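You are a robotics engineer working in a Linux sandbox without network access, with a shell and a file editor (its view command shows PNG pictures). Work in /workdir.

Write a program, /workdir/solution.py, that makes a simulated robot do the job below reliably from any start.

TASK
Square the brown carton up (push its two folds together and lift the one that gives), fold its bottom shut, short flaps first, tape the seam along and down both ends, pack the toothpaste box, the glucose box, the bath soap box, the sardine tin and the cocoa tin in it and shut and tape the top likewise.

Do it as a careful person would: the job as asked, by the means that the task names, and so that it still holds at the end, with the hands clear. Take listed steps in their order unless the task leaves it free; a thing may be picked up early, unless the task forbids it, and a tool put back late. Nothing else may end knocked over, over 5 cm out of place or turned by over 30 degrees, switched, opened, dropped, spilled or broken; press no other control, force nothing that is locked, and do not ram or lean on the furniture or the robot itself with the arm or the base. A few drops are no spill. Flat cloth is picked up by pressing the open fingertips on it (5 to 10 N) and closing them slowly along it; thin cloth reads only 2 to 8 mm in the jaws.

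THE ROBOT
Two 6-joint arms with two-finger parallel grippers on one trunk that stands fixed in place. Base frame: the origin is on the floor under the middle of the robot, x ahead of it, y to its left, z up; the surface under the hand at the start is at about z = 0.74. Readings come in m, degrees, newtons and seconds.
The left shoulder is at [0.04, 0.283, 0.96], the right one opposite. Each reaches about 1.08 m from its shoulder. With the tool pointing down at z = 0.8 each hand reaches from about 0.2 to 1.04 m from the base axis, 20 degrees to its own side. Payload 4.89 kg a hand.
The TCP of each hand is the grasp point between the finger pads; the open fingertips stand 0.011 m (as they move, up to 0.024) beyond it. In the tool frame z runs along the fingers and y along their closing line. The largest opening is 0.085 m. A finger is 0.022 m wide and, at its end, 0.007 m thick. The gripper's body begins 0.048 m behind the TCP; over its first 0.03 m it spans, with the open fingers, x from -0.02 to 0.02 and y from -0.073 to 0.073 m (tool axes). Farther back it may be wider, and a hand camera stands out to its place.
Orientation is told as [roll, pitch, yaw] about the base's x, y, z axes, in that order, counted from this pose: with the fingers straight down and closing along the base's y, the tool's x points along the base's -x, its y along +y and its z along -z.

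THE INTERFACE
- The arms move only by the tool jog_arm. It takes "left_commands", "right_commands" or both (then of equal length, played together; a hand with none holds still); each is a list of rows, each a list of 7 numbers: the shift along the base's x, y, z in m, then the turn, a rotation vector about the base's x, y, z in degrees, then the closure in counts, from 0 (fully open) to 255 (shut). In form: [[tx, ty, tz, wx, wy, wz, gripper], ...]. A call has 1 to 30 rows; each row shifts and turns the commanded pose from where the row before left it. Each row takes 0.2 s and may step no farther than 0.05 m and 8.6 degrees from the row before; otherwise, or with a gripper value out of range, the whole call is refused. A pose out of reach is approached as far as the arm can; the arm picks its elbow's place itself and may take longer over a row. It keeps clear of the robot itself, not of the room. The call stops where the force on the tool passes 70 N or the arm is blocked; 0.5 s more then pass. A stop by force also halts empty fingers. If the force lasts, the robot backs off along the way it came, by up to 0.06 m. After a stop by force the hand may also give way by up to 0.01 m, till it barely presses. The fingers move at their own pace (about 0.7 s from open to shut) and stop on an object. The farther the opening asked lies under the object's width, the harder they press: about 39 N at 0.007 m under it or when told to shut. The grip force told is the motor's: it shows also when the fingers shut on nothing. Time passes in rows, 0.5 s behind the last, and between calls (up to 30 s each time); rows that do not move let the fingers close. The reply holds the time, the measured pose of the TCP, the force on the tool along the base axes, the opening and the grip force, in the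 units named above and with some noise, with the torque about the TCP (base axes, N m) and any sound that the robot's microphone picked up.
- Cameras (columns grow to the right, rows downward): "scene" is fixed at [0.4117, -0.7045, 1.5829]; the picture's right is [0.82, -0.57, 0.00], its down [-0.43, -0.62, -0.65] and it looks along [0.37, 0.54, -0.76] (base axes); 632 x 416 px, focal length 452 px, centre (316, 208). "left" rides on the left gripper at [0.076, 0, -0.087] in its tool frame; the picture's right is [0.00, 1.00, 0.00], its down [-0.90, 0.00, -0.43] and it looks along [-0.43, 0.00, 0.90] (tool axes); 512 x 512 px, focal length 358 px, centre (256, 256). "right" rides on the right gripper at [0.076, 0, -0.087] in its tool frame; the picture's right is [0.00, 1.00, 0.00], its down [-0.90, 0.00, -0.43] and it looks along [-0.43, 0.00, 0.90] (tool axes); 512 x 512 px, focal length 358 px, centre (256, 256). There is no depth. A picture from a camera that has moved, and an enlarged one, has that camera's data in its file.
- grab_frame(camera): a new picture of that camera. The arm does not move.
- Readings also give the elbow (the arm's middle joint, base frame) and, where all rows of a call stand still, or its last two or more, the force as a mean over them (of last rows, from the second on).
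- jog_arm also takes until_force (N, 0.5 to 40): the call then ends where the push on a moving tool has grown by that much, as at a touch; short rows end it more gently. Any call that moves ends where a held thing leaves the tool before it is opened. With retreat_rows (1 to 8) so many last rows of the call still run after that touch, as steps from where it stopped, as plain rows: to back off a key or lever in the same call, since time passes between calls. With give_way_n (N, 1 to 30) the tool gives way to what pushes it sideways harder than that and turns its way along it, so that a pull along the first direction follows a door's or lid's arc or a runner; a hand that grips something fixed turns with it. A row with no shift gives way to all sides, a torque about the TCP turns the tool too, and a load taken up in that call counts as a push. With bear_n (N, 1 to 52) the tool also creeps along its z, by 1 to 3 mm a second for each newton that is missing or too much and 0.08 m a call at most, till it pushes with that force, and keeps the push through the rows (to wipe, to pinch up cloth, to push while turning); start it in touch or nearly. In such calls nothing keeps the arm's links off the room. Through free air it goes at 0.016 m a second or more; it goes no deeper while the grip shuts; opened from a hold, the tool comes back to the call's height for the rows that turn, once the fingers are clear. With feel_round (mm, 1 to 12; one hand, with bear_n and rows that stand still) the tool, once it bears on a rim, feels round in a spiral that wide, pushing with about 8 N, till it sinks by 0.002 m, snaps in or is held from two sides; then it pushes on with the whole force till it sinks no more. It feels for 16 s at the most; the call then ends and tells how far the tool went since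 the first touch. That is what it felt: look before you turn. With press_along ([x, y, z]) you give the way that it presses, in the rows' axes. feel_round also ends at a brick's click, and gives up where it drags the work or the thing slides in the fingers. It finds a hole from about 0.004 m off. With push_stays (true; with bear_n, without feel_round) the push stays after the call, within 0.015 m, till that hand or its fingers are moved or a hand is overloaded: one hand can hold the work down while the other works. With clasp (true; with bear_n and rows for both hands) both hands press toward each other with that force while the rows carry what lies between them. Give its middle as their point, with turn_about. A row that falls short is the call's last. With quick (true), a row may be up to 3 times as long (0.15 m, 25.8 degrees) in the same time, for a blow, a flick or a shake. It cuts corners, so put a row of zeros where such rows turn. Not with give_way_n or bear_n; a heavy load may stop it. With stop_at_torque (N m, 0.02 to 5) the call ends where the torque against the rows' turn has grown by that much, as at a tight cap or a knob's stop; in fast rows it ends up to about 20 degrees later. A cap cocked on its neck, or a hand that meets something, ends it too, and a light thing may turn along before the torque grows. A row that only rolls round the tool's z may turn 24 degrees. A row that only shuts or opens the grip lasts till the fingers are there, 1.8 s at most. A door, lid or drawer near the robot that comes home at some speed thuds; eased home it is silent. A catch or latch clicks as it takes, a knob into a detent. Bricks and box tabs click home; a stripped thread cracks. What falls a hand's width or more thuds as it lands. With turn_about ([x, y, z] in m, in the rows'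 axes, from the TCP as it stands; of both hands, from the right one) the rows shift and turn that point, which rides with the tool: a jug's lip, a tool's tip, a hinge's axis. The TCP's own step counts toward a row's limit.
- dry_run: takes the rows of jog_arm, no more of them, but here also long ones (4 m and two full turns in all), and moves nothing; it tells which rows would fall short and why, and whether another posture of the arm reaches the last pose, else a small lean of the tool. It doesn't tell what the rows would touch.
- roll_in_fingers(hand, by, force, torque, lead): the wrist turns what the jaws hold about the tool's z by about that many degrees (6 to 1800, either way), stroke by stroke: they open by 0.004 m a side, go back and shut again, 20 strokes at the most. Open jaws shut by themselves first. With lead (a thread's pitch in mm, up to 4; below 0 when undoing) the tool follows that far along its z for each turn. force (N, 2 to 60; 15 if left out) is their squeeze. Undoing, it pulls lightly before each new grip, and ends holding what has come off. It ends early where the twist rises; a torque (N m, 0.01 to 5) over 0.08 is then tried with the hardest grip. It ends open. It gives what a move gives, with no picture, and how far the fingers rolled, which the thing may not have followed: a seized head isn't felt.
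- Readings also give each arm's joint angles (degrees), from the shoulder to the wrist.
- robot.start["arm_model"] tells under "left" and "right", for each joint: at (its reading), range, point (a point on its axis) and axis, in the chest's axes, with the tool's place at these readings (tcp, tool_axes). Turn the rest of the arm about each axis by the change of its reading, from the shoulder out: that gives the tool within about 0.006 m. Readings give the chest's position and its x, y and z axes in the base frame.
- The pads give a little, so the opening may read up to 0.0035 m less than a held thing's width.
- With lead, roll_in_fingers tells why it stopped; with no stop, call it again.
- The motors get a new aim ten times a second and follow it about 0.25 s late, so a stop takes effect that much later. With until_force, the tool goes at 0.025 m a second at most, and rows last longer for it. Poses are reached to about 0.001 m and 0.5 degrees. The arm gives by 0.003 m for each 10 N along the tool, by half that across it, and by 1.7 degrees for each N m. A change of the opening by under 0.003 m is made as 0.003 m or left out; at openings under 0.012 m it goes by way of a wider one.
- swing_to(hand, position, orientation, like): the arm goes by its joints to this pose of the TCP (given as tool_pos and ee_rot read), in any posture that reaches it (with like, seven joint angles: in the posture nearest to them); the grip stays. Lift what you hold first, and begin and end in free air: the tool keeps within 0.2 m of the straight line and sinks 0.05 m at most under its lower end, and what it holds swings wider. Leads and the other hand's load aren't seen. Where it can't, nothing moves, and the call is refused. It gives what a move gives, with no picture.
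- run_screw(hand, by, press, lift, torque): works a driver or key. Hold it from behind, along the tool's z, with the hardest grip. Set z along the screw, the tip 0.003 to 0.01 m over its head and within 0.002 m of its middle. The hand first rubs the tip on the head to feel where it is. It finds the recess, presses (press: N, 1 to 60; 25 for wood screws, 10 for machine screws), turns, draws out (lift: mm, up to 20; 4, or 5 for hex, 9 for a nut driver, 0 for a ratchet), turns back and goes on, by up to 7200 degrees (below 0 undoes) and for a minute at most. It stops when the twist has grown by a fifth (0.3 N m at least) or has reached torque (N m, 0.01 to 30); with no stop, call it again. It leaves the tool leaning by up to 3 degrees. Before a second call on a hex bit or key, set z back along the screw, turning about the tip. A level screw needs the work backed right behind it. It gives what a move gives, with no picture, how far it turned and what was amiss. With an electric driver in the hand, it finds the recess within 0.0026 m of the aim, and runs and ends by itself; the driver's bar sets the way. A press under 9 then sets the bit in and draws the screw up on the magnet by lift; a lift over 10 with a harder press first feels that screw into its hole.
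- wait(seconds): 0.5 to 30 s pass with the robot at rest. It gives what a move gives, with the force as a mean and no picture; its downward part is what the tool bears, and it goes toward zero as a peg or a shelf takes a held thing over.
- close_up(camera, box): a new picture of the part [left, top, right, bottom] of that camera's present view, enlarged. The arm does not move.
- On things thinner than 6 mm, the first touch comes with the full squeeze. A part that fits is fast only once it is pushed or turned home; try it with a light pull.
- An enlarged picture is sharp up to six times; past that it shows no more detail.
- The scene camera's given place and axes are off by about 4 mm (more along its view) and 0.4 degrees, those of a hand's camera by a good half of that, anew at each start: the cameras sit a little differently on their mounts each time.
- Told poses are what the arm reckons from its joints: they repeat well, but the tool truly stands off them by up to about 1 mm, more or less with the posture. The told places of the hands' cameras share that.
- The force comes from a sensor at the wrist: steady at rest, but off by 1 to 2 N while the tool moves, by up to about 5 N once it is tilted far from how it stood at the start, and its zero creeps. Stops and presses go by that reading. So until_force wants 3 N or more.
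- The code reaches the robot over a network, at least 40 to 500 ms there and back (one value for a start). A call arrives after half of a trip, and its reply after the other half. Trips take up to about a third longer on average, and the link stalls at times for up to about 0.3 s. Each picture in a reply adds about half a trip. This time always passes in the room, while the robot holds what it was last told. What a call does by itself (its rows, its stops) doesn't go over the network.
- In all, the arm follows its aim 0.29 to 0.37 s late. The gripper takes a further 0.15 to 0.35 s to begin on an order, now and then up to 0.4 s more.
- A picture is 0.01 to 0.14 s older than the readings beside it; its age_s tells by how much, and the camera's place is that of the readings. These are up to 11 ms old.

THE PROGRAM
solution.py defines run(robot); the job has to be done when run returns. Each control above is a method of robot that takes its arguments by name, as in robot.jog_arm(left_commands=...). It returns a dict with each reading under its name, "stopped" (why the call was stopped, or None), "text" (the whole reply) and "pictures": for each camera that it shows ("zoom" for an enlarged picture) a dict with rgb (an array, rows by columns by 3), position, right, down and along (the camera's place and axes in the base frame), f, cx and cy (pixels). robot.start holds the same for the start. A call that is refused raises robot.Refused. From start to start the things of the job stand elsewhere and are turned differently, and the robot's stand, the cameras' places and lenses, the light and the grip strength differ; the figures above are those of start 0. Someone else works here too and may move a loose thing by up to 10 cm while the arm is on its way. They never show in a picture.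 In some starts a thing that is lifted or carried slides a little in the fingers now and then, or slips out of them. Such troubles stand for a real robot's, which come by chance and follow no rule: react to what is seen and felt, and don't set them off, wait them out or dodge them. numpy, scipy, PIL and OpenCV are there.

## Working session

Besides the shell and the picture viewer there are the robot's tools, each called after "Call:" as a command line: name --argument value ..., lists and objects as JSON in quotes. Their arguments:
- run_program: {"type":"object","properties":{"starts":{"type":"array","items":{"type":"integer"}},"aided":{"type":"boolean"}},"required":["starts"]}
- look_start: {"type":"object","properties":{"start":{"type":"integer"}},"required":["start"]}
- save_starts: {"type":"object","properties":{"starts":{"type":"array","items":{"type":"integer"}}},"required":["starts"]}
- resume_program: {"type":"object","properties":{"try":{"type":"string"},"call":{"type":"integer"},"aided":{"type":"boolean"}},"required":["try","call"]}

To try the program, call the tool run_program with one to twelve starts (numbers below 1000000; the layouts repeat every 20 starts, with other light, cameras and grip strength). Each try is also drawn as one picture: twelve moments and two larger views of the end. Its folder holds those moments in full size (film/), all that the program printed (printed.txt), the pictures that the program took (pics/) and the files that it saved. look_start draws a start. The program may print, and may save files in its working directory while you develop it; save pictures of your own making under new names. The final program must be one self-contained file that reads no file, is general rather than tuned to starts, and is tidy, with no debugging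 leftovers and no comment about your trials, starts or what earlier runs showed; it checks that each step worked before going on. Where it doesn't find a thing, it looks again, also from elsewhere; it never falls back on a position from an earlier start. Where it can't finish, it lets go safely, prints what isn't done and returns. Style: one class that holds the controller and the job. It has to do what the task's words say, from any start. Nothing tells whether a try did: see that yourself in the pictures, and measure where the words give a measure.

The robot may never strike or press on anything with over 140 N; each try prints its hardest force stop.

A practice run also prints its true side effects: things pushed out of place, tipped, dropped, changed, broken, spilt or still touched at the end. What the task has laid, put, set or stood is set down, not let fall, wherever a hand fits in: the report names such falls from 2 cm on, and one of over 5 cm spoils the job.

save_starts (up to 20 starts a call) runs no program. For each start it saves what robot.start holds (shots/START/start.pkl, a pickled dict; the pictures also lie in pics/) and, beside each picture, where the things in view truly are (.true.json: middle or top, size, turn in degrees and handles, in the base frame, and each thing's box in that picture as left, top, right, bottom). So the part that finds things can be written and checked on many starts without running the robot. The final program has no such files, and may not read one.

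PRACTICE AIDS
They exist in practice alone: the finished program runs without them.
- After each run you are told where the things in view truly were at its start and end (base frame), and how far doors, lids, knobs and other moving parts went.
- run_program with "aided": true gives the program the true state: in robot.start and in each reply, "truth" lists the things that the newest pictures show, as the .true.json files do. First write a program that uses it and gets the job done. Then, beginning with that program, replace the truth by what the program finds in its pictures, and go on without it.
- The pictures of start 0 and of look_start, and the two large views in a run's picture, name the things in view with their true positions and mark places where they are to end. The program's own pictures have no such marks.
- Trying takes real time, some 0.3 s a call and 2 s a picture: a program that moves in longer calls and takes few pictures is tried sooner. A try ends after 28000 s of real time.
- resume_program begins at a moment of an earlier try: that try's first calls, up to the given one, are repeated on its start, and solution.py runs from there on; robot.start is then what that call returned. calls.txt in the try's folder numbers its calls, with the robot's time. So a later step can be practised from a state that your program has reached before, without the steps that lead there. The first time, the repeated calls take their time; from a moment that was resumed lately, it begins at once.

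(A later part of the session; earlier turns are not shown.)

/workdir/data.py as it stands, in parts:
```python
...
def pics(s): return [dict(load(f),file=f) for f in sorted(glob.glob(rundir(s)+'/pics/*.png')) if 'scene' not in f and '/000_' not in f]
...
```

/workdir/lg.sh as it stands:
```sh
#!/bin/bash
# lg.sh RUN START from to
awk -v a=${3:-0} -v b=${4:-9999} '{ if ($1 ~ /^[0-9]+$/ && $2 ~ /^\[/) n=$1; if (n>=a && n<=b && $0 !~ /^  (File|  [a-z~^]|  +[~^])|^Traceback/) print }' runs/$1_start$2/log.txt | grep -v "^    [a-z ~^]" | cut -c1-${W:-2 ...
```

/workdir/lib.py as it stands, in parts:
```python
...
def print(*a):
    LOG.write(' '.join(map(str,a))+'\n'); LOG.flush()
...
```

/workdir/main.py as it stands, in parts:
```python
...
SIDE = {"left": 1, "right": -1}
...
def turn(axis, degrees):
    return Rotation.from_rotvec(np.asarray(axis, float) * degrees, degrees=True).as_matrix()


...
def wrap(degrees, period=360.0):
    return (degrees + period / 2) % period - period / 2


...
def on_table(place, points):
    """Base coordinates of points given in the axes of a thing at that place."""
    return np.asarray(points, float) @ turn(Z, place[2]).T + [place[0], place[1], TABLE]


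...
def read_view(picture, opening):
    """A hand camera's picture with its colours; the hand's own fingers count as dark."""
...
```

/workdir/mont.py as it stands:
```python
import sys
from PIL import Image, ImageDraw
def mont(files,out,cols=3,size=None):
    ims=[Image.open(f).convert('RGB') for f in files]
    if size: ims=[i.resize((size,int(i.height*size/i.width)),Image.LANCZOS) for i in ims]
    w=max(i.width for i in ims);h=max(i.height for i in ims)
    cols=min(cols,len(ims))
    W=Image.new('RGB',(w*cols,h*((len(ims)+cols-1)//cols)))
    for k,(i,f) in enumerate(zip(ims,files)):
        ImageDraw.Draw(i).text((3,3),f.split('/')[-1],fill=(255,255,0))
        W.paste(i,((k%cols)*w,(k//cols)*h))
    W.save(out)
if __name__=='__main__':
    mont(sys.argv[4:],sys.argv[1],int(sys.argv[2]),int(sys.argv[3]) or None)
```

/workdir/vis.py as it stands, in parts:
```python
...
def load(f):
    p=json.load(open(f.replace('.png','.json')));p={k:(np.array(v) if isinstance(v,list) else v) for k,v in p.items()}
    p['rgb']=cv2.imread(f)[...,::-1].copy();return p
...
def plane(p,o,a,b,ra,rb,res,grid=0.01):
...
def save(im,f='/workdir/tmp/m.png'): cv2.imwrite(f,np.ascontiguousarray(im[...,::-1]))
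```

```bash
cd /workdir; W=190 ./lg.sh 022 9 70 116 | sed -e 's/lbf=90 rbf=90//' ; python3 mont.py tmp/m.png 4 400 $(ls runs/022_start9/pics/*.png | tail -4) runs/022_start9/film/0[89]*.png runs/022_start9/film/1*.png
```

```text
70 [125] fold_flaps:698 L(596,-77,1009) F(0.4,0.8,0.2) w45 R(606,-315,954) F(2.0,2.9,6.8) w4  bbf=28 C(507,-228,876)y20t90 fbf=67 lbf=88 rbf=88
71 [127] fold_flaps:699 L(553,-93,980) F(0.5,3.0,8.1) w46 R(605,-315,954) F(1.4,0.9,4.9) w4  bbf=63 C(505,-230,877)y21t90 fbf=68 lbf=89 rbf=88
72 [129] fold_flaps:701 L(553,-93,980) F(0.4,1.4,7.6) w46 R(604,-315,958) F(1.1,2.1,5.1) w18  bbf=63 C(505,-230,876)y21t90 fbf=68 lbf=89 rbf=88
73 [132] fold_flaps:702 L(553,-92,979) F(1.7,1.0,6.0) w46 R(627,-389,1038) F(1.3,0.8,2.3) w85  bbf=64 C(505,-230,876)y21t90 fbf=69 lbf=89 rbf=88
74 [134] fold_flaps:703 L(549,-93,957) F(0.2,1.1,7.8) w26  bbf=87 C(503,-231,876)y21t90 fbf=88 
75 [136] fold_flaps:704 L(549,-93,952) F(0.2,1.0,17.0) w36  bbf=90 C(504,-230,876)y21t90 fbf=90 
76 [137] find_shut_carton:461 L(548,-93,952) F(0.0,0.0,17.1) w36 R(651,-371,1037) F(0.8,0.4,2.0) w85  bbf=90 C(504,-230,876)y21t90 fbf=90 
   carton shut [ 0.5852 -0.1988 21.    ] was [ 0.5898 -0.2012 20.    ]
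78 [144] take_gun:727 L(548,-93,952) F(0.2,1.0,17.0) w36 R(656,-527,1022) F(1.0,0.2,0.0) w60  bbf=90 C(504,-230,876)y21t90 fbf=90 
79 [147] take_gun:727 L(548,-93,952) F(0.0,1.4,17.4) w36 R(658,-565,897) F(1.0,-0.3,0.3) w60  bbf=90 C(504,-230,876)y21t90 fbf=90 
   thing tape gun [ 0.6926 -0.5312 22.9078] (2,1,1) 0.99
81 [148] take_gun:733 L(548,-93,952) F(-0.1,1.0,17.0) w36 R(660,-560,838) F(1.7,0.1,0.4) w60  bbf=90 C(504,-230,876)y21t90 fbf=90 
82 [150] take_gun:734 L(548,-93,952) F(-0.2,1.0,16.9) w36 R(659,-561,768) F(1.0,-0.8,0.3) w60  bbf=90 C(504,-230,876)y21t90 fbf=90 
83 [152] take_gun:735 L(548,-93,952) F(0.3,0.5,16.7) w36 R(660,-562,769) F(1.0,-1.9,3.1) w22 M0.36  bbf=90 C(504,-230,876)y21t90 fbf=90 
84 [153] take_gun:738 L(548,-93,952) F(0.2,0.5,17.1) w36 R(659,-561,797) F(1.2,-0.3,-3.5) w22 M0.29  bbf=90 C(505,-230,876)y21t90 fbf=90 
86 [160] raise_gun:748 L(549,-93,952) F(0.1,1.4,17.3) w36 R(700,-584,1070) F(3.9,0.4,-3.4) w22 M0.62  bbf=90 C(505,-230,876)y21t90 fbf=90 
87 [162] raise_gun:748 L(549,-93,952) F(-0.2,1.3,17.4) w36 R(703,-503,955) F(3.9,0.6,-3.2) w22 M0.63  bbf=90 C(505,-230,876)y21t90 fbf=90 
89 [164] tape_seam:792 L(549,-93,952) F(0.4,0.6,16.9) w36 R(696,-485,956) F(3.9,0.1,-3.8) w22 M0.55  bbf=90 C(505,-230,876)y21t90 fbf=90 
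90 [164] press:427 L(549,-93,952) F(-0.2,1.3,16.7) w36 R(695,-483,956) F(4.0,0.5,-2.9) w22 M0.65  bbf=90 C(505,-230,876)y21t90 fbf=90 
91 [166] press:427 L(549,-93,952) F(0.1,0.9,16.8) w36 R(694,-481,956) F(4.0,-0.6,-3.1) w22 M0.66  bbf=90 C(505,-230,876)y21t90 fbf=90 
92 [166] press:427 L(549,-93,952) F(-0.2,1.2,17.0) w36 R(694,-480,955) F(5.5,-4.5,-2.7) w22 M0.77  bbf=90 C(505,-230,876)y21t90 fbf=90 
93 [168] press:427 L(549,-93,952) F(0.0,1.0,17.0) w36 R(694,-479,955) F(5.6,-4.3,-2.9) w22 M0.76  bbf=90 C(505,-230,876)y21t90 fbf=90 
94 [168] press:427 L(548,-93,952) F(-0.2,1.6,17.3) w36 R(693,-479,956) F(5.9,-5.0,-2.6) w22 M0.83  bbf=90 C(505,-230,877)y21t90 fbf=90 
95 [170] press:427 L(548,-93,952) F(-0.7,2.3,17.3) w36 R(693,-478,956) F(7.2,-7.0,-2.3) w22 M1.01  bbf=90 C(505,-230,877)y21t90 fbf=90 
96 [171] roll:766 L(548,-93,952) F(-0.6,3.2,17.1) w36 R(693,-478,969) F(5.9,-5.4,-3.8) w22 M0.98  bbf=90 C(505,-230,877)y21t90 fbf=90 
97 [172] roll:766 L(548,-92,952) F(-1.1,3.7,17.1) w36 R(693,-477,983) F(5.9,-5.4,-3.9) w22 M1.02  bbf=90 C(505,-229,877)y21t90 fbf=90 
98 [173] roll:766 L(548,-92,952) F(-1.0,3.8,17.5) w36 R(693,-477,997) F(5.5,-4.8,-4.1) w22 M0.99  bbf=90 C(505,-229,877)y21t90 fbf=90 
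99 [175] roll:766 L(548,-92,952) F(-1.8,5.2,17.9) w36 R(692,-476,1011) F(5.6,-5.7,-4.3) w22 M1.08  bbf=90 C(505,-229,877)y21t90 fbf=90 
100 [179] tape_seam:798 L(548,-93,952) F(0.7,0.7,17.3) w36 R(614,-270,1121) F(2.9,-0.2,-5.9) w22 M0.20  bbf=90 C(505,-230,876)y21t90 fbf=90 
101 [180] tape_seam:801 L(548,-93,952) F(-0.1,1.1,17.2) w36 R(611,-264,1121) F(2.2,-0.5,-4.4) w22 M0.19  bbf=90 C(505,-230,876)y21t90 fbf=90 
102 [181] press:427 L(548,-93,952) F(0.8,0.8,17.3) w36 R(611,-264,1120) F(2.1,-0.3,1.1) w22 M0.25  bbf=90 C(505,-230,876)y21t90 fbf=90 
103 [182] press:427 L(548,-93,952) F(0.5,1.1,17.1) w36 R(612,-264,1120) F(2.8,-1.7,0.6) w22 M0.43  bbf=90 C(505,-230,876)y21t90 fbf=90 
104 [183] press:427 L(548,-93,952) F(0.3,1.1,16.9) w36 R(612,-265,1118) F(3.6,-2.4,1.1) w22 M0.62  bbf=90 C(505,-230,876)y21t90 fbf=90 
105 [184] press:427 L(548,-93,952) F(0.3,0.8,16.9) w36 R(612,-265,1117) F(3.7,-3.5,0.4) w22 M0.82  bbf=90 C(505,-230,876)y21t90 fbf=90 
106 [185] press:427 L(548,-93,952) F(0.4,1.1,17.5) w36 R(612,-265,1117) F(3.9,-3.5,0.3) w22 M0.82  bbf=90 C(505,-230,876)y21t90 fbf=90 
107 [186] press:427 L(548,-93,952) F(0.2,1.0,17.6) w36 R(612,-265,1115) F(4.1,-4.2,-0.5) w22 M0.94  bbf=90 C(505,-230,876)y21t90 fbf=90 
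108 [187] press:427 L(548,-93,952) F(0.6,1.0,17.1) w36 R(612,-266,1114) F(4.5,-4.5,-1.1) w22 M0.99  bbf=90 C(505,-230,876)y21t90 fbf=90 
109 [188] press:427 L(548,-93,952) F(0.5,1.1,17.3) w36 R(612,-265,1113) F(4.2,-4.8,-0.5) w22 M1.12  bbf=90 C(505,-230,876)y21t90 fbf=90 
110 [189] press:427 L(548,-93,952) F(0.5,1.0,17.0) w36 R(611,-266,1112) F(4.3,-4.6,1.4) w22 M1.12  bbf=90 C(505,-230,876)y21t90 fbf=90 
111 [190] press:427 L(548,-93,952) F(0.5,1.1,17.0) w36 R(611,-266,1112) F(3.4,-4.3,2.6) w22 M1.13  bbf=90 C(505,-230,876)y21t90 fbf=90 
112 [192] roll:766 L(548,-93,952) F(0.9,1.1,16.8) w36 R(604,-246,1112) F(4.6,-5.8,1.4) w24 M1.42  bbf=90 C(505,-230,876)y21t90 fbf=90 
113 [193] roll:766 L(548,-93,952) F(1.1,0.8,17.1) w36 R(593,-219,1113) F(3.1,-2.3,6.8) w24 M1.15  bbf=90 C(505,-230,876)y21t90 fbf=90 
114 [194] roll:766 L(548,-93,952) F(1.0,1.3,17.0) w36 R(584,-194,1114) F(3.1,-1.9,5.4) w24 M1.07  bbf=90 C(505,-230,876)y21t90 fbf=90 
115 [196] roll:766 L(548,-93,952) F(0.7,0.8,16.9) w36 R(574,-168,1115) F(2.7,-1.6,4.3) w24 M0.84  bbf=90 C(505,-230,876)y21t90 fbf=90 
116 [200] corner_hold:777 L(626,-98,958) F(0.2,0.4,0.7) w0 R(575,-168,1115) F(2.5,-0.8,5.4) w24 M0.83  bbf=90 C(505,-229,876)y21t90 fbf=53 
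```

View /workdir/tmp/m.png

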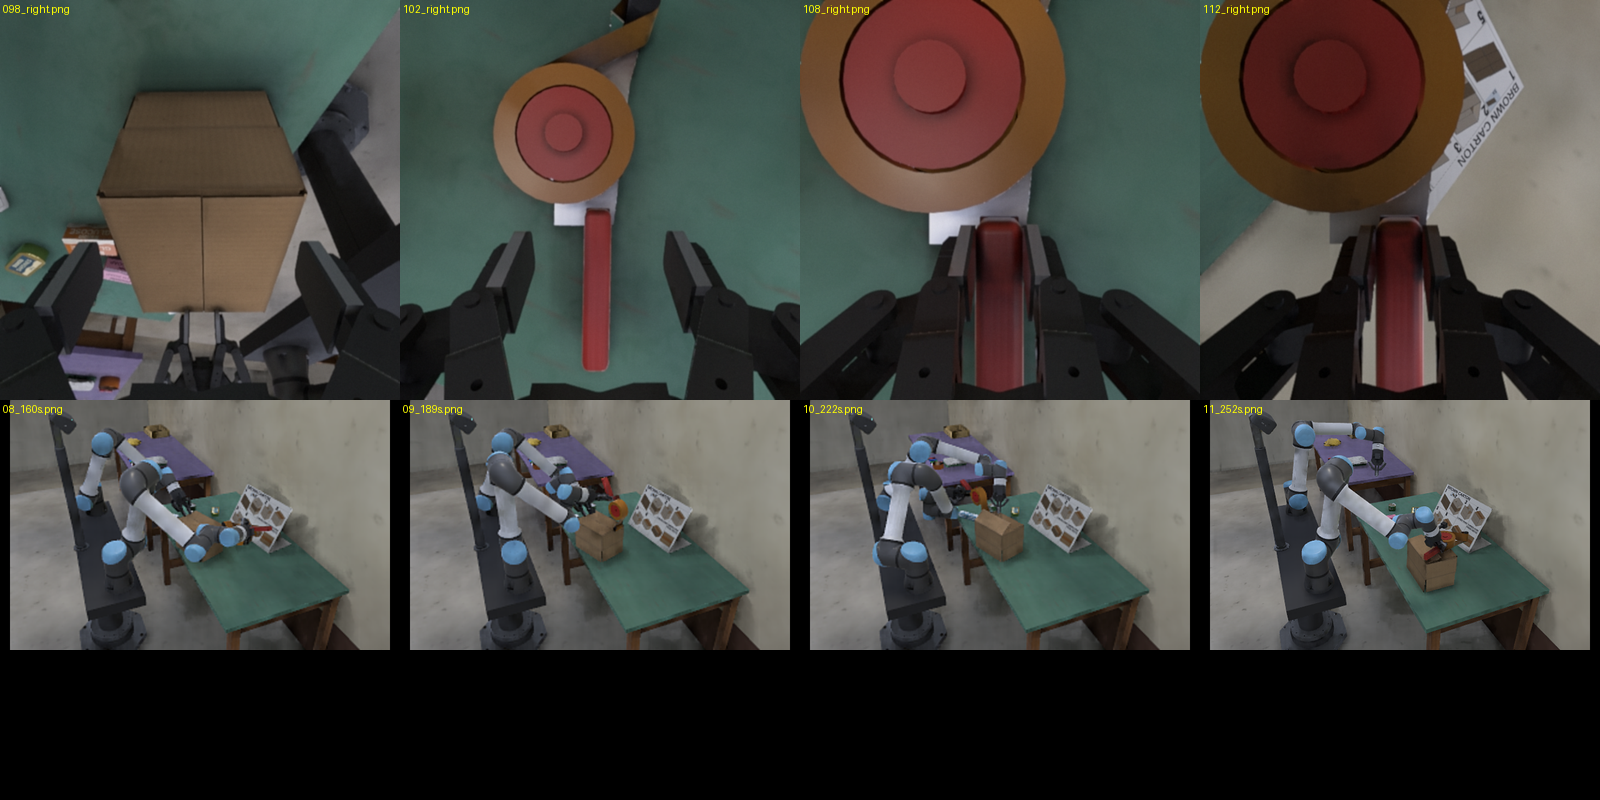

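```bash
cd /workdir; grep -h "##" runs/022_start{0,7,14}/log.txt | grep -v "## heard: rip [a-zC]" | sed -e 's/L(.*R(/R(/' | cut -c1-230; echo; W=150 ./lg.sh 022 0 133 262 | sed -e 's/lbf=90//;s/rbf=90//;s/bbf=90//;s/fbf=90//;s/STOP row.*as w/STOP/' | grep -v "press:\|take_good"
```

```text
146 [254] tape_seam:815 R(549,59,1028) F(1.2,2.3,-2.0) w22 M0.91 ## heard: snap bbf=90 C(554,-185,876)y22t90 fbf=90 lbf=90 rbf=90
298 [575] roll:766 R(744,-431,887) F(4.9,-6.6,-5.4) w22 M0.61 ## heard: snap, rip bbf=90 btf=90 C(718,-122,792)y21t90 fbf=90 ftf=90 lbf=90 ltf=90
338 [626] roll:766 R(531,123,878) F(0.0,6.0,-0.2) w22 M1.27 ## heard: snap, rip bbf=90 btf=90 C(719,-122,792)y21t90 fbf=90 ftf=90 lbf=90 ltf=90 rtf=90
339 [629] tape_seam:815 R(556,60,945) F(0.8,1.7,-3.1) w22 M1.03 ## heard: rip, snap bbf=90 btf=90 C(719,-122,792)y21t90 fbf=90 ftf=90 lbf=90 ltf=90 rtf=90
126 [233] tape_seam:815 R(475,-20,1028) F(-0.2,2.5,-0.8) w22 M0.94 ## heard: snap bbf=90 C(475,-262,876)y21t90 fbf=90 lbf=90 rbf=90
193 [384] pack:958 L(466,68,986) F(0.2,0.1,-0.6) w43 STOP row 4 (left hand): the held thing left the tool; the commanded p ## heard: thud C(643,-202,792)y20t90 lbf=90 rbf=90
118 [188] tape_seam:815 R(477,-21,1027) F(-1.1,1.4,-6.6) w22 M0.75 ## heard: snap bbf=90 C(477,-265,876)y21t90 fbf=90 lbf=90 rbf=90
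158 [265] pack:958 L(654,215,986) F(0.5,-0.8,-0.3) w45 STOP row 4 (left hand): the held thing left the tool; the commanded p ## heard: thud C(642,-201,792)y20t90 fbf=90

133 [236] roll:766 L(674,-54,955) F(-1.2,1.0,19.7) w0 R(581,-23,1120) F(2.5,-2.6,8.0) w22 M0.45 ## heard: rip  C(554,-184,876)y22t90  lbf=
134 [238] roll:766 L(674,-54,955) F(-1.2,1.5,20.0) w0 R(571,2,1120) F(2.2,-2.3,5.7) w22 M0.36 ## heard: rip  C(554,-184,876)y22t90  
135 [242] tape_seam:807 L(675,-54,955) F(-1.4,1.6,20.5) w0 R(522,125,1024) F(3.0,-0.9,-0.7) w22 M0.77   C(554,-184,876)y22t90   rbf=
136 [243] tape_seam:809 L(675,-54,955) F(-1.1,1.7,20.3) w0 R(523,126,1017) F(2.6,-0.6,-0.6) w22 M0.79   C(554,-184,876)y22t90   rbf=
142 [248] roll:766 L(675,-54,955) F(0.1,0.5,20.4) w0 R(524,121,1003) F(0.4,5.4,0.6) w22 M1.08 ## heard: rip  C(554,-184,876)y22t90  
143 [250] roll:766 L(674,-54,955) F(-0.1,0.8,20.2) w0 R(524,121,988) F(1.3,4.2,-0.3) w22 M1.10   C(554,-184,876)y22t90   
144 [251] roll:766 L(674,-54,955) F(-0.3,0.4,20.3) w0 R(524,121,975) F(0.5,6.2,0.8) w22 M1.17 ## heard: rip  C(554,-184,876)y22t90  
145 [252] roll:766 L(674,-54,955) F(0.0,0.6,20.4) w0 R(524,121,961) F(0.7,3.7,-0.1) w22 M1.06   C(554,-185,876)y22t90   
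146 [254] tape_seam:815 L(674,-54,955) F(-0.2,1.1,20.7) w0 R(549,59,1028) F(1.2,2.3,-2.0) w22 M0.91 ## heard: snap  C(554,-185,876)y22t90 
147 [256] tape_seam:816 L(674,-54,955) F(-0.7,0.8,20.3) w0 R(543,71,1043) F(2.5,-1.5,-2.7) w22 M0.52   C(554,-185,876)y22t90   rbf=9
148 [257] tape_seam:818 L(674,-54,955) F(-0.5,1.1,20.2) w0 R(545,70,1071) F(1.5,-1.2,-3.5) w22 M0.38   C(554,-185,876)y22t90   rbf=9
149 [260] leave_seam:822 L(634,254,1084) F(1.1,-0.6,-1.4) w0   btf=2 C(556,-184,876)y22t90   
150 [264] leave_seam:823 R(720,-364,1152) F(2.1,-1.0,-3.8) w22 M0.30   C(556,-184,876)y22t90   
151 [270] return_gun:755 R(756,-536,1071) F(0.0,-0.6,-4.0) w22 M0.21   C(556,-184,876)y22t90   
152 [273] return_gun:755 R(809,-647,1071) F(-0.2,-0.3,-3.9) w22 M0.24   C(556,-184,876)y22t90 
153 [276] return_gun:757 R(809,-647,781) F(-0.1,-0.8,-3.9) w22 M0.24   C(556,-184,876)y22t90 
154 [278] return_gun:758 R(810,-647,769) F(0.0,-0.8,-1.5) w22 M0.24 STOP row 5 (right hand): the force on the tool changed by as much as    C(55
155 [280] return_gun:759 R(810,-647,769) F(0.2,-0.4,0.6) w61   C(556,-184,876)y22t90 
156 [282] return_gun:760 R(809,-649,898) F(-0.4,-0.7,-0.3) w61   C(556,-184,876)y22t90  
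157 [288] find_carton:457 L(575,114,1055) F(0.6,-0.1,0.1) w85 R(744,-449,1031) F(0.2,-1.2,-0.8) w85   C(556,-184,876)y22t90   
158 [292] find_carton:457 L(549,51,1042) F(0.5,-0.2,-0.4) w85 R(716,-360,1041) F(0.6,-0.7,-1.5) w85   C(556,-184,876)y22t90   
   carton taped [ 0.6367 -0.1514 22.    ] was [ 0.6327 -0.1544 22.    ]
161 [295] tip_over:619 L(573,1,878) F(-0.6,-0.6,1.1) w85 R(695,-304,880) F(1.6,-1.6,-1.0) w85   C(556,-184,876)y22t90   
162 [296] tip_over:621 L(578,-17,879) F(-0.6,-0.5,1.1) w85 R(689,-290,878) F(1.7,-1.6,-1.8) w85   C(556,-184,876)y22t90   
163 [297] tip_over:623 L(582,-25,879) F(-2.8,6.5,1.9) w85 R(685,-281,878) F(4.6,-7.9,-2.4) w85   C(555,-184,877)y22t90   
164 [298] tip_over:623 L(583,-25,879) F(-4.5,12.0,1.9) w86 R(686,-281,878) F(6.9,-13.7,-2.6) w86   C(556,-184,877)y22t90   
165 [303] tip_over:631 L(596,-20,839) F(-3.1,9.9,-2.0) w85 R(690,-280,839) F(7.1,-10.3,-0.5) w86   C(642,-150,923)y20t179   
166 [304] tip_over:634 L(596,-20,833) F(-0.4,0.1,-2.2) w85 R(690,-281,833) F(3.4,-0.9,-0.9) w85 STOP row 5 (right hand): the force on the tool changed
167 [305] tip_over:635 L(592,-9,832) F(-0.3,-0.8,-1.5) w85 R(694,-292,833) F(2.8,1.1,-0.1) w85   C(641,-150,915)y20t180   
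168 [307] tip_over:636 L(575,33,903) F(-0.6,-1.0,-1.2) w85 R(708,-332,903) F(1.8,0.4,-1.9) w85   C(641,-150,915)y20t180   
169 [310] tip_over:619 L(581,4,832) F(0.4,-0.3,0.3) w85 R(693,-305,832) F(1.4,-1.4,-1.4) w85   C(641,-150,915)y20t180   
170 [311] tip_over:621 L(587,-13,831) F(-0.4,-1.4,0.9) w85 R(688,-290,831) F(1.2,-2.2,-1.7) w85   C(641,-150,915)y20t180   
171 [312] tip_over:623 L(591,-22,832) F(-1.4,6.4,0.8) w85 R(684,-282,832) F(3.8,-8.6,-1.5) w85   C(641,-149,916)y20t180   
172 [313] tip_over:623 L(591,-22,832) F(-3.2,11.6,0.9) w85 R(685,-282,832) F(5.1,-13.9,-2.8) w86   C(641,-150,916)y20t180   
173 [318] tip_over:631 L(596,-21,804) F(-3.6,9.4,-3.5) w86 R(690,-280,804) F(6.2,-9.4,0.2) w85   C(722,-120,799)y20t90   
174 [320] tip_over:634 L(596,-20,798) F(-0.8,0.9,-2.0) w85 R(690,-280,797) F(3.4,-1.4,-0.5) w85 STOP row 5 (left hand): the force on the tool changed 
175 [321] tip_over:635 L(592,-9,797) F(0.4,-1.3,-1.5) w85 R(694,-291,797) F(2.6,1.3,0.0) w85   C(722,-121,792)y20t90   
176 [322] tip_over:636 L(575,34,868) F(0.3,-1.2,-1.4) w85 R(708,-332,868) F(1.5,0.3,-0.9) w85  C(722,-121,792)y20t90  
177 [325] find_carton:457 L(565,57,1041) F(0.9,-1.1,-0.6) w85 R(715,-356,1042) F(0.8,-0.8,-1.0) w85  C(722,-121,792)y20t90  
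   carton top [ 0.6402 -0.1508 20.    ] was [ 0.64 -0.15 20.  ]
180 [327] third:1058 R(743,-433,1040) F(1.2,-0.5,-0.9) w85  C(722,-121,792)y20t90 
181 [330] approach_good:887 L(874,97,899) F(0.2,-0.9,1.9) w85  C(722,-121,792)y20t90  
   thing sardine tin [  0.9562   0.0651 103.0219] (4,-3,0) 1.00
183 [332] move_good:933 L(951,66,797) F(0.6,-1.0,0.5) w0  C(722,-121,792)y20t90  
189 [340] move_good:935 L(840,139,794) F(1.8,-2.6,5.2) w0  C(722,-121,792)y20t90  
190 [342] move_good:937 L(780,164,882) F(-0.6,-1.5,0.6) w0  C(722,-121,792)y20t90  
191 [348] approach_good:887 L(846,140,876) F(0.1,-0.6,0.0) w85  C(722,-121,792)y20t90  
   thing sardine tin [  0.842    0.1433 102.7473] (1,2,-0) 1.00
197 [358] pack:958 L(814,153,986) F(0.2,-0.3,-2.0) w56  C(722,-121,792)y20t90  
   carton top [ 0.6402 -0.1508 20.    ] was [ 0.6402 -0.1508 20.    ]
200 [361] pack:961 L(643,-101,986) F(-0.4,-0.8,-1.8) w56   C(722,-121,792)y20t90  
201 [371] lower_good:908 L(645,-100,772) F(0.0,-0.6,1.2) w56 STOP   C(722,-121,
202 [372] lower_good:911 L(645,-100,772) F(0.4,-0.7,0.3) w65   C(722,-121,792)y20t90   
203 [374] pack:964 L(644,-100,986) F(0.2,-1.4,-0.1) w65   C(722,-121,792)y20t90  
204 [378] approach_good:887 L(613,145,888) F(0.4,-0.8,-0.3) w80  C(722,-121,792)y20t90  
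   thing glucose box [  0.6074   0.1428 -42.3737] (3,-3,-0) 0.96
210 [387] pack:958 L(607,143,986) F(-0.6,-0.7,-2.5) w50  C(722,-121,792)y20t90  
   carton top [ 0.6402 -0.1508 20.    ] was [ 0.6402 -0.1508 20.    ]
213 [390] pack:961 L(668,-170,985) F(-0.1,-0.5,-2.5) w50  C(722,-121,792)y20t90  
214 [399] lower_good:908 L(670,-170,786) F(0.8,-1.0,-1.1) w50 STOP   C(722,-121
215 [401] lower_good:911 L(670,-170,786) F(0.5,-1.2,-0.2) w58   C(722,-121,792)y20t90   
216 [403] pack:964 L(669,-169,985) F(-0.5,-0.6,-1.0) w58  C(722,-121,792)y20t90  
217 [407] approach_good:887 L(726,160,891) F(1.0,-1.4,-0.3) w84  C(722,-121,792)y20t90  
   thing cocoa tin [   0.7249    0.1603 -158.7891] (1,-3,0) 1.00
223 [416] pack:958 L(725,161,986) F(0.6,-1.0,-2.0) w53  C(722,-121,792)y20t90  
   carton top [ 0.6402 -0.1508 20.    ] was [ 0.6402 -0.1508 20.    ]
226 [419] pack:961 L(668,-230,985) F(1.0,-0.9,-1.6) w53   C(722,-121,792)y20t90  
227 [428] lower_good:908 L(669,-230,789) F(1.8,-1.3,1.0) w53 STOP   C(722,-121,
228 [430] lower_good:911 L(670,-229,789) F(1.0,-0.7,0.0) w62   C(722,-121,792)y20t90   
229 [432] pack:964 L(669,-229,986) F(0.3,-1.0,-0.5) w62   C(722,-121,792)y20t90  
230 [438] approach_good:887 L(784,61,881) F(0.3,-1.9,-0.6) w83   C(722,-121,792)y20t90  
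   thing bath soap box [  0.785    0.0598 104.3693] (1,2,0) 1.00
236 [447] pack:958 L(777,64,986) F(0.0,-1.3,-2.4) w52  C(722,-121,792)y20t90  
   carton top [ 0.6402 -0.1508 20.    ] was [ 0.6402 -0.1508 20.    ]
239 [450] pack:961 L(645,-100,986) F(-0.1,-1.0,-1.9) w52   C(722,-121,792)y20t90  
240 [459] lower_good:908 L(644,-100,805) F(0.1,-1.8,0.2) w52 STOP   C(722,-121,
241 [460] lower_good:911 L(644,-100,805) F(-0.3,-1.4,-0.2) w61   C(722,-121,792)y20t90   
242 [462] pack:964 L(644,-100,986) F(-0.1,-0.9,-0.8) w61   C(722,-121,792)y20t90  
243 [466] approach_good:887 L(655,270,882) F(0.7,-1.0,0.0) w70  C(722,-121,792)y20t90  
   thing toothpaste box [   0.635     0.2649 -162.5524] (4,-0,0) 1.00
249 [475] pack:958 L(655,271,986) F(0.4,-1.6,-1.9) w40  C(722,-121,792)y20t90 
   carton top [ 0.6402 -0.1508 20.    ] was [ 0.6402 -0.1508 20.    ]
252 [478] pack:961 L(669,-169,985) F(0.2,-1.2,-2.3) w40  C(722,-121,792)y20t90  
253 [486] lower_good:908 L(670,-169,820) F(0.1,-1.5,0.1) w40 STOP   C(722,-121,
254 [487] lower_good:911 L(670,-169,821) F(0.3,-1.3,0.4) w49   C(722,-121,792)y20t90   
255 [489] pack:964 L(670,-169,986) F(0.3,-0.7,-1.1) w49  C(722,-121,792)y20t90  
256 [493] find_carton:457 L(564,56,1040) F(0.6,-2.0,-0.4) w85 R(715,-357,1041) F(0.2,-0.5,-1.4) w85  C(722,-121,792)y20t90  
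   carton top [ 0.6402 -0.1508 20.    ] was [ 0.6402 -0.1508 20.    ]
259 [495] fold_flaps:677 L(581,13,900) F(-0.1,-1.0,-0.4) w50 R(699,-314,900) F(1.8,0.0,-1.7) w50  C(722,-121,792)y20t90  
260 [498] fold_flaps:678 L(609,-65,864) F(-0.5,1.4,5.2) w50 R(673,-236,863) F(3.1,-2.9,3.5) w51  C(722,-121,792)y20t90  ltf=92  rtf=91
261 [503] fold_flaps:679 R(617,-186,910) F(0.1,0.3,0.8) w85  C(722,-121,792)y20t90   ltf=93 rtf=45
262 [504] fold_flaps:682 R(609,-161,857) F(1.0,-0.6,2.4) w85   C(722,-121,792)y20t90   ltf=93 rtf=87
```

```bash
cd /workdir; W=130 ./lg.sh 022 0 290 345 | sed -e 's/ L([^R]*R(/ R(/;s/[lrbf][bt]f=90//g;s/C(.*//'; python3 - <<'EOF'
import json,glob
for s in (0,7,14):
    P=json.load(open(f'runs/022_start{s}/pics.json')); F=[f for f in sorted(glob.glob(f'runs/022_start{s}/pics/*.png')) if '/000_' not in f]
    print(len(P),len(F)); print(' '.join(f"{f.split('/')[-1][:-4]}:{p['n']}:{p['where'].split(':')[0]}" for p,f in zip(P,F)))
EOF
```

```text
291 [568] tape_seam:792 R(748,-440,874) F(2.9,-1.9,-4.4) w22 M0.35    
292 [569] press:427 R(747,-438,873) F(2.9,-1.2,-4.1) w22 M0.29    
293 [570] press:427 R(746,-435,874) F(2.7,-1.8,-4.4) w22 M0.32    
294 [571] press:427 R(745,-433,873) F(3.4,-2.8,-4.1) w22 M0.29    
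295 [572] press:427 R(745,-432,874) F(5.1,-6.5,-4.1) w22 M0.46 ## heard: rip   
296 [573] press:427 R(745,-432,874) F(5.5,-7.6,-3.7) w22 M0.49    
297 [574] press:427 R(745,-431,874) F(5.7,-8.8,-3.7) w22 M0.55    
298 [575] roll:766 R(744,-431,887) F(4.9,-6.6,-5.4) w22 M0.61 ## heard: snap, rip  btf=9
299 [576] roll:766 R(744,-430,901) F(5.2,-7.8,-5.4) w22 M0.76 ## heard: rip   
300 [577] roll:766 R(744,-430,915) F(5.4,-8.3,-5.7) w22 M0.78    
301 [578] roll:766 R(744,-430,929) F(5.5,-7.9,-4.6) w22 M0.70 ## heard: rip   
302 [583] tape_seam:798 R(666,-225,1039) F(2.3,-1.6,-3.0) w22 M0.49    
303 [584] tape_seam:801 R(664,-219,1038) F(1.5,-1.5,-2.5) w22 M0.51    
304 [585] press:427 R(663,-219,1036) F(1.3,-0.9,-2.1) w22 M0.52    
305 [586] press:427 R(663,-220,1034) F(2.7,-2.6,0.7) w22 M0.34    
306 [586] press:427 R(663,-220,1032) F(2.6,-3.2,1.6) w22 M0.39 ## heard: rip   
307 [588] press:427 R(664,-220,1031) F(3.4,-3.6,1.2) w22 M0.44    
308 [588] press:427 R(664,-220,1029) F(3.0,-4.8,2.1) w22 M0.58    
309 [589] press:427 R(664,-220,1029) F(2.9,-4.9,3.1) w22 M0.63    
310 [590] press:427 R(664,-220,1029) F(2.5,-4.6,4.6) w22 M0.66    
311 [591] press:427 R(663,-220,1028) F(2.8,-5.0,5.4) w22 M0.72    
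312 [592] roll:766 R(656,-200,1031) F(2.4,-2.8,10.3) w23 M0.80    
313 [594] roll:766 R(646,-174,1032) F(2.8,-2.5,8.6) w23 M0.56 ## heard: rip   
314 [595] roll:766 R(636,-148,1032) F(2.0,-2.2,6.6) w23 M0.36 ## heard: rip   
315 [596] roll:766 R(627,-123,1032) F(2.5,-2.8,7.7) w23 M0.45 ## heard: rip   
316 [600] corner_hold:777 R(627,-123,1032) F(1.7,-1.7,8.2) w23 M0.31    
317 [601] press:427 R(627,-123,1032) F(2.0,-1.8,7.7) w23 M0.35    
318 [602] press:427 R(627,-123,1032) F(2.0,-2.0,7.6) w23 M0.36    
319 [603] press:427 R(626,-123,1032) F(2.4,-1.9,6.8) w23 M0.37    
320 [604] press:427 R(626,-123,1032) F(2.6,-1.9,6.6) w23 M0.38    
321 [605] roll:766 R(617,-98,1032) F(2.1,-2.7,6.5) w23 M0.35 ## heard: rip   
322 [607] roll:766 R(606,-72,1032) F(2.7,-2.3,6.8) w23 M0.37 ## heard: rip   
323 [608] roll:766 R(597,-46,1032) F(2.4,-2.2,5.3) w23 M0.27 ## heard: rip   
324 [609] roll:766 R(587,-21,1032) F(2.8,-2.4,7.2) w23 M0.41 ## heard: rip   
325 [611] roll:766 R(576,4,1033) F(2.2,-1.8,5.0) w23 M0.25 ## heard: rip   
326 [614] tape_seam:807 R(530,128,940) F(2.4,-0.7,-0.7) w22 M0.79    
327 [615] tape_seam:809 R(529,128,934) F(2.7,-0.4,-0.9) w22 M0.77    
328 [616] press:427 R(530,127,934) F(2.5,-0.7,-0.6) w22 M0.80    
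329 [617] press:427 R(531,125,934) F(1.7,2.2,-0.4) w22 M0.93 ## heard: rip   
330 [618] press:427 R(531,125,934) F(1.2,3.3,-0.4) w22 M1.02    
331 [619] press:427 R(531,124,934) F(1.0,4.0,-0.8) w22 M1.04    
332 [620] press:427 R(531,124,934) F(0.9,3.8,-0.7) w22 M1.05    
333 [621] press:427 R(531,124,934) F(1.1,4.4,-0.5) w22 M1.08    
334 [622] press:427 R(531,123,934) F(0.6,5.7,-0.3) w22 M1.21    
335 [623] roll:766 R(532,124,920) F(1.2,4.2,-0.2) w22 M1.26 ## heard: rip   
336 [624] roll:766 R(532,123,906) F(0.3,5.5,0.4) w22 M1.30    
337 [625] roll:766 R(531,123,892) F(0.2,5.6,0.5) w22 M1.32 ## heard: rip   
338 [626] roll:766 R(531,123,878) F(0.0,6.0,-0.2) w22 M1.27 ## heard: snap, rip   C
339 [629] tape_seam:815 R(556,60,945) F(0.8,1.7,-3.1) w22 M1.03 ## heard: rip, snap  btf=
340 [630] tape_seam:816 R(551,73,960) F(1.5,-1.2,-3.0) w22 M0.47    
341 [631] tape_seam:818 R(552,72,988) F(1.4,-1.3,-3.4) w22 M0.41    
342 [634] leave_seam:822 L(646,255,1002) F(0.9,-1.4,-1.2) w0    
343 [638] leave_seam:823 R(720,-366,1070) F(2.1,-1.7,-3.5) w22 M0.37   
344 [644] return_gun:755 R(753,-539,1069) F(0.0,-0.8,-4.1) w22 M0.24  
345 [646] return_gun:755 R(813,-648,1069) F(0.0,-0.5,-3.5) w22 M0.30  
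46 46
002_left:2:survey 003_right:3:survey 006_left:5:survey 007_right:6:survey 010_left:8:find_goods 023_left:18:find_goods 036_left:28:find_flat 037_right:29:find_flat 053_left:42:find_flat 054_right:43:find_flat 078_left:62:find_carton 079_right:63:find_carton 093_left:74:find_carton 094_right:75:find_carton 121_right:97:find_shut_carton 125_right:100:find_gun 130_right:105:note_gun 135_right:108:check_gun 192_left:159:find_carton 193_right:160:find_carton 213_left:178:find_carton 214_right:179:find_carton 217_left:182:find_goods 228_left:192:find_goods 234_right:198:watch_carton 235_left:199:slide_in_hand 243_left:205:find_goods 249_right:211:watch_carton 250_left:212:slide_in_hand 257_left:218:find_goods 263_right:224:watch_carton 264_left:225:slide_in_hand 271_left:231:find_goods 277_right:237:watch_carton 278_left:238:slide_in_hand 285_left:244:find_goods 291_right:250:watch_carton 292_left:251:slide_in_hand 299_left:257:find_carton 300_right:258:find_carton 323_right:279:find_shut_carton 326_right:282:find_gun 331_right:287:note_gun 334_right:290:check_gun 399_left:352:find_carton 400_right:353:find_carton
26 26
002_left:2:survey 003_right:3:survey 006_left:5:survey 007_right:6:survey 010_left:8:find_goods 023_left:18:find_flat 024_right:19:find_flat 049_left:38:find_carton 050_right:39:find_carton 063_left:49:find_carton 064_right:50:find_carton 092_right:71:find_shut_carton 096_right:74:find_gun 102_right:79:note_gun 106_right:82:check_gun 171_left:139:find_carton 172_right:140:find_carton 192_left:158:find_carton 193_right:159:find_carton 196_left:162:find_goods 203_right:168:watch_carton 204_left:169:slide_in_hand 211_left:175:find_goods 217_right:181:watch_carton 218_left:182:slide_in_hand 225_left:188:find_goods
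19 19
002_left:2:survey 003_right:3:survey 006_left:5:survey 007_right:6:survey 010_left:8:find_flat 011_right:9:find_flat 033_left:27:find_carton 034_right:28:find_carton 047_left:38:find_carton 048_right:39:find_carton 075_right:60:find_shut_carton 079_right:63:find_gun 085_right:68:note_gun 089_right:71:check_gun 157_left:130:find_carton 158_right:131:find_carton 178_left:149:find_carton 179_right:150:find_carton 182_left:153:find_goods
```

```bash
cd /workdir; A=runs/022_start0/pics; B=runs/022_start7/pics; C=runs/022_start14/pics; python3 mont.py tmp/m.png 4 400 $A/192_left.png $A/193_right.png $A/399_left.png $A/400_right.png $B/171_left.png $B/172_right.png $C/157_left.png $C/158_right.png $A/213_left.png $A/214_right.png $A/299_left.png $A/300_right.png $A/291_right.png $A/292_left.png $A/264_left.png $A/235_left.png
```

```text
(no output)
```

View /workdir/tmp/m.png

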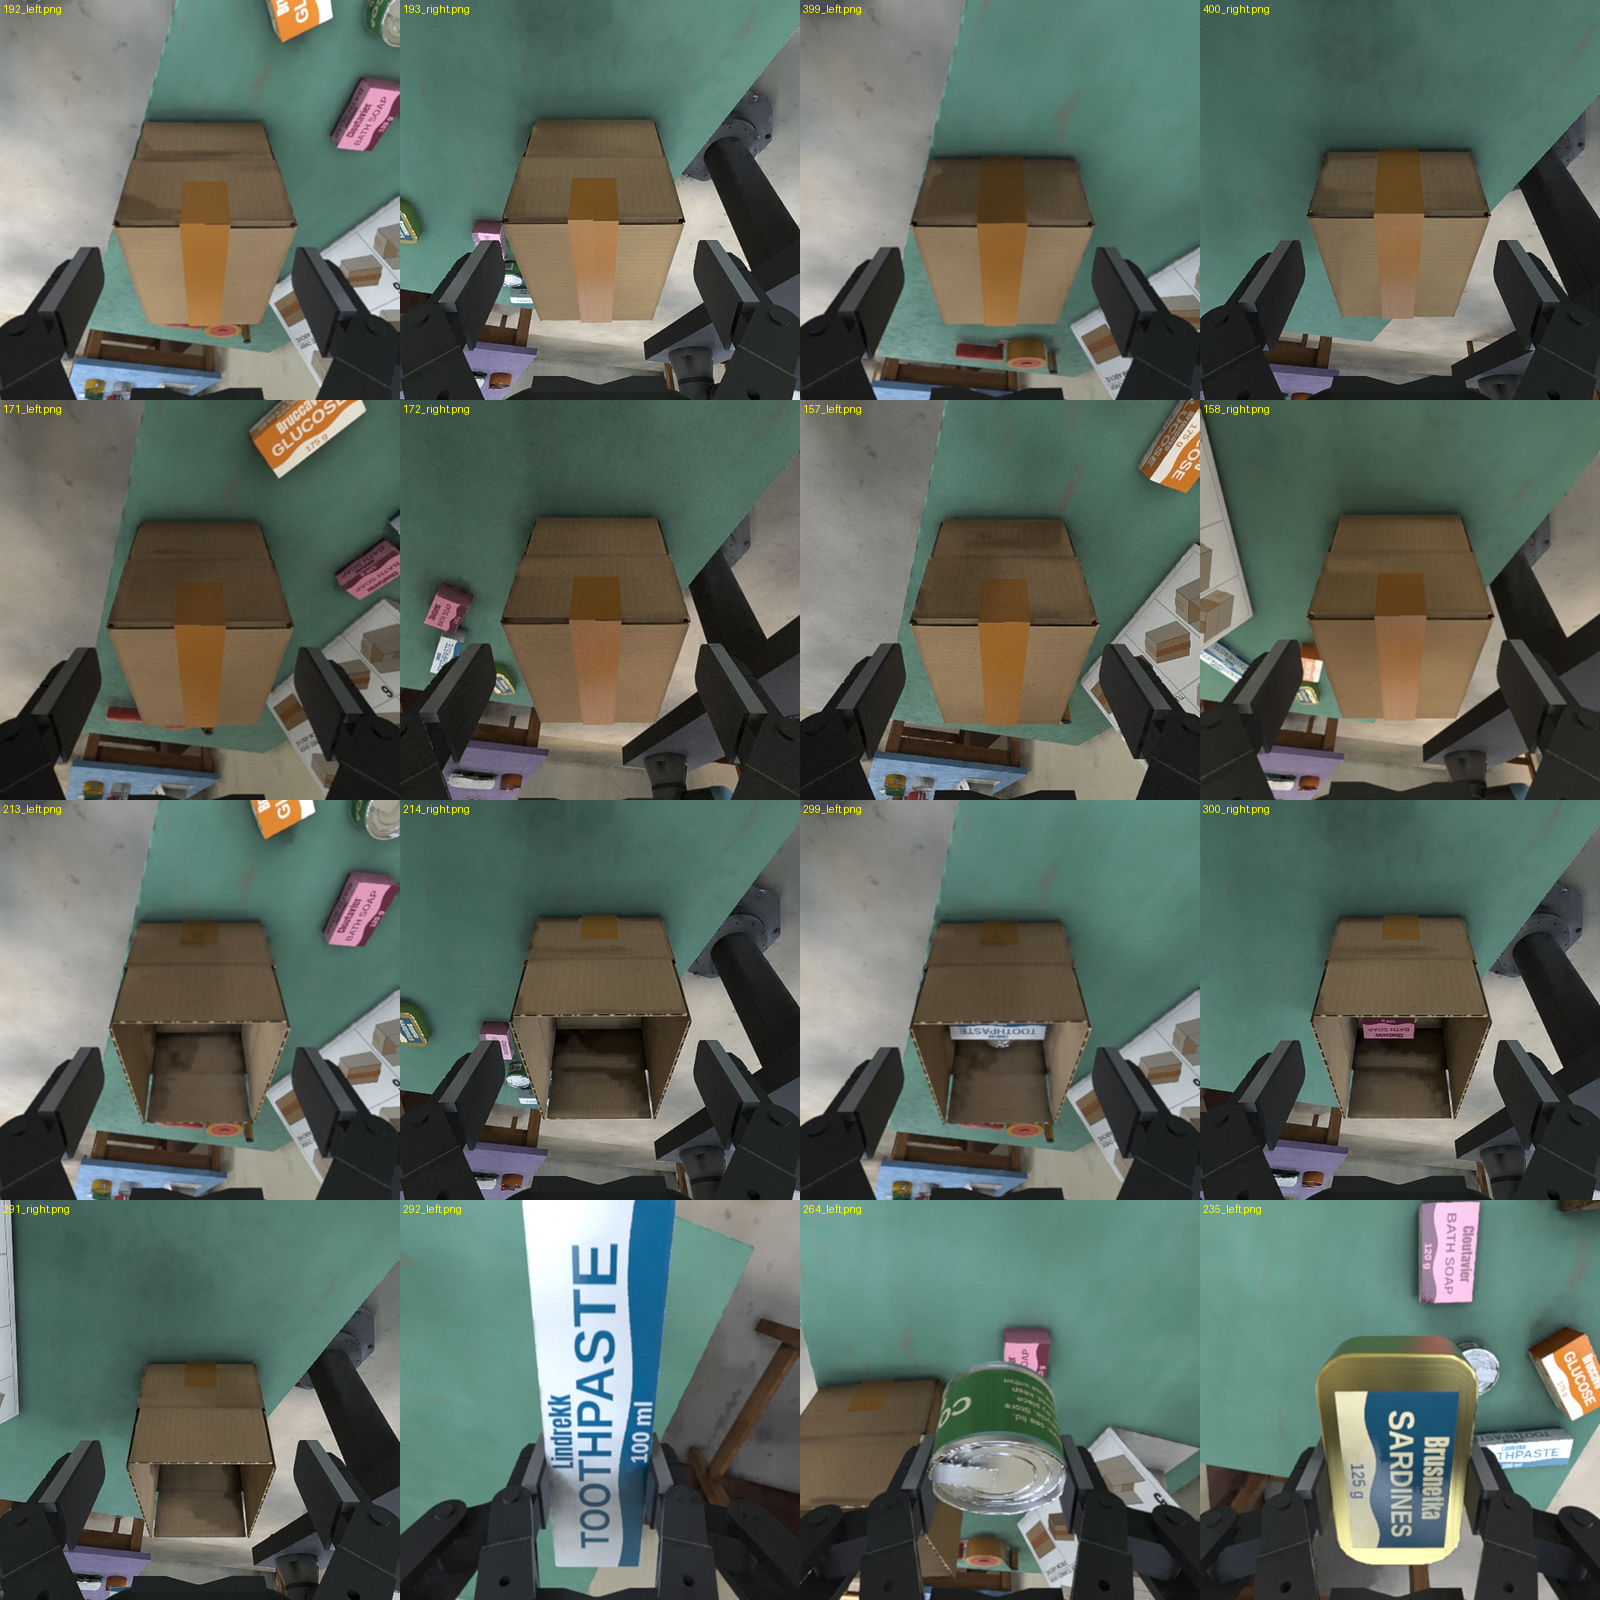

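```bash
cd /workdir; cat > rundata.py <<'EOF'
import json,glob,numpy as np,vis
from main import *
def true_carton(T, state):
    t = T['brown carton']; yaw = wrap(t['yaw'] + 90, 180); Q = turn(Z, yaw); c = np.array(t['centre'])
    if state == 'flat': c = c - .085 * Q[:, 1]
    elif state == 'lying': c = c - .085 * np.cos(np.radians(T['left wall']['now'] if 'left wall' in T else 90)) * Q[:, 1]
    else: c = c + .087 * Q[:, 0] * (1 if c[2] > .84 else -1)
    return np.array([c[0], c[1], yaw])
def pics(d):
    P=json.load(open(d+'/pics.json')); F=[f for f in sorted(glob.glob(d+'/pics/*.png')) if '/000_' not in f]
    return [dict(p,file=f,fn=p['where'].split(':')[0]) for p,f in zip(P,F[len(F)-len(P):])]
def view(p): return read_view(vis.load(p['file']),p['pose'][p['camera']][2])
EOF
python3 - <<'EOF'
from rundata import *
ims=[]
for s,ns in((0,(159,160,352,353)),(14,(130,131))):
    for p in pics(f'runs/022_start{s}'):
        if p['n'] in ns:
            c=true_carton(p['truth'],'x'); h=.187 if p['n']<300 else .105; sg=SIDE[p['camera']]; Q=turn(Z,c[2])
            ims.append(vis.plane(vis.load(p['file']),on_table(c,[0,sg*.124,h]),Q[:,0],Z,(-.06,.06),(-.11,.02),.0004))
vis.save(np.hstack(ims))
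print([ (k,v) for k,v in pics('runs/022_start0')[17]['truth'].items() if 'gun' in k])
EOF
```

```text
[('red tape gun', {'name': 'red tape gun', 'centre': [0.748, -0.436, 0.916], 'size': [0.307, 0.125, 0.058], 'yaw': 112.0, 'tilt': 90, 'foot_top_z': [0.773, 1.059], 'handles': [[0.772, -0.495, 0.987]]})]
```

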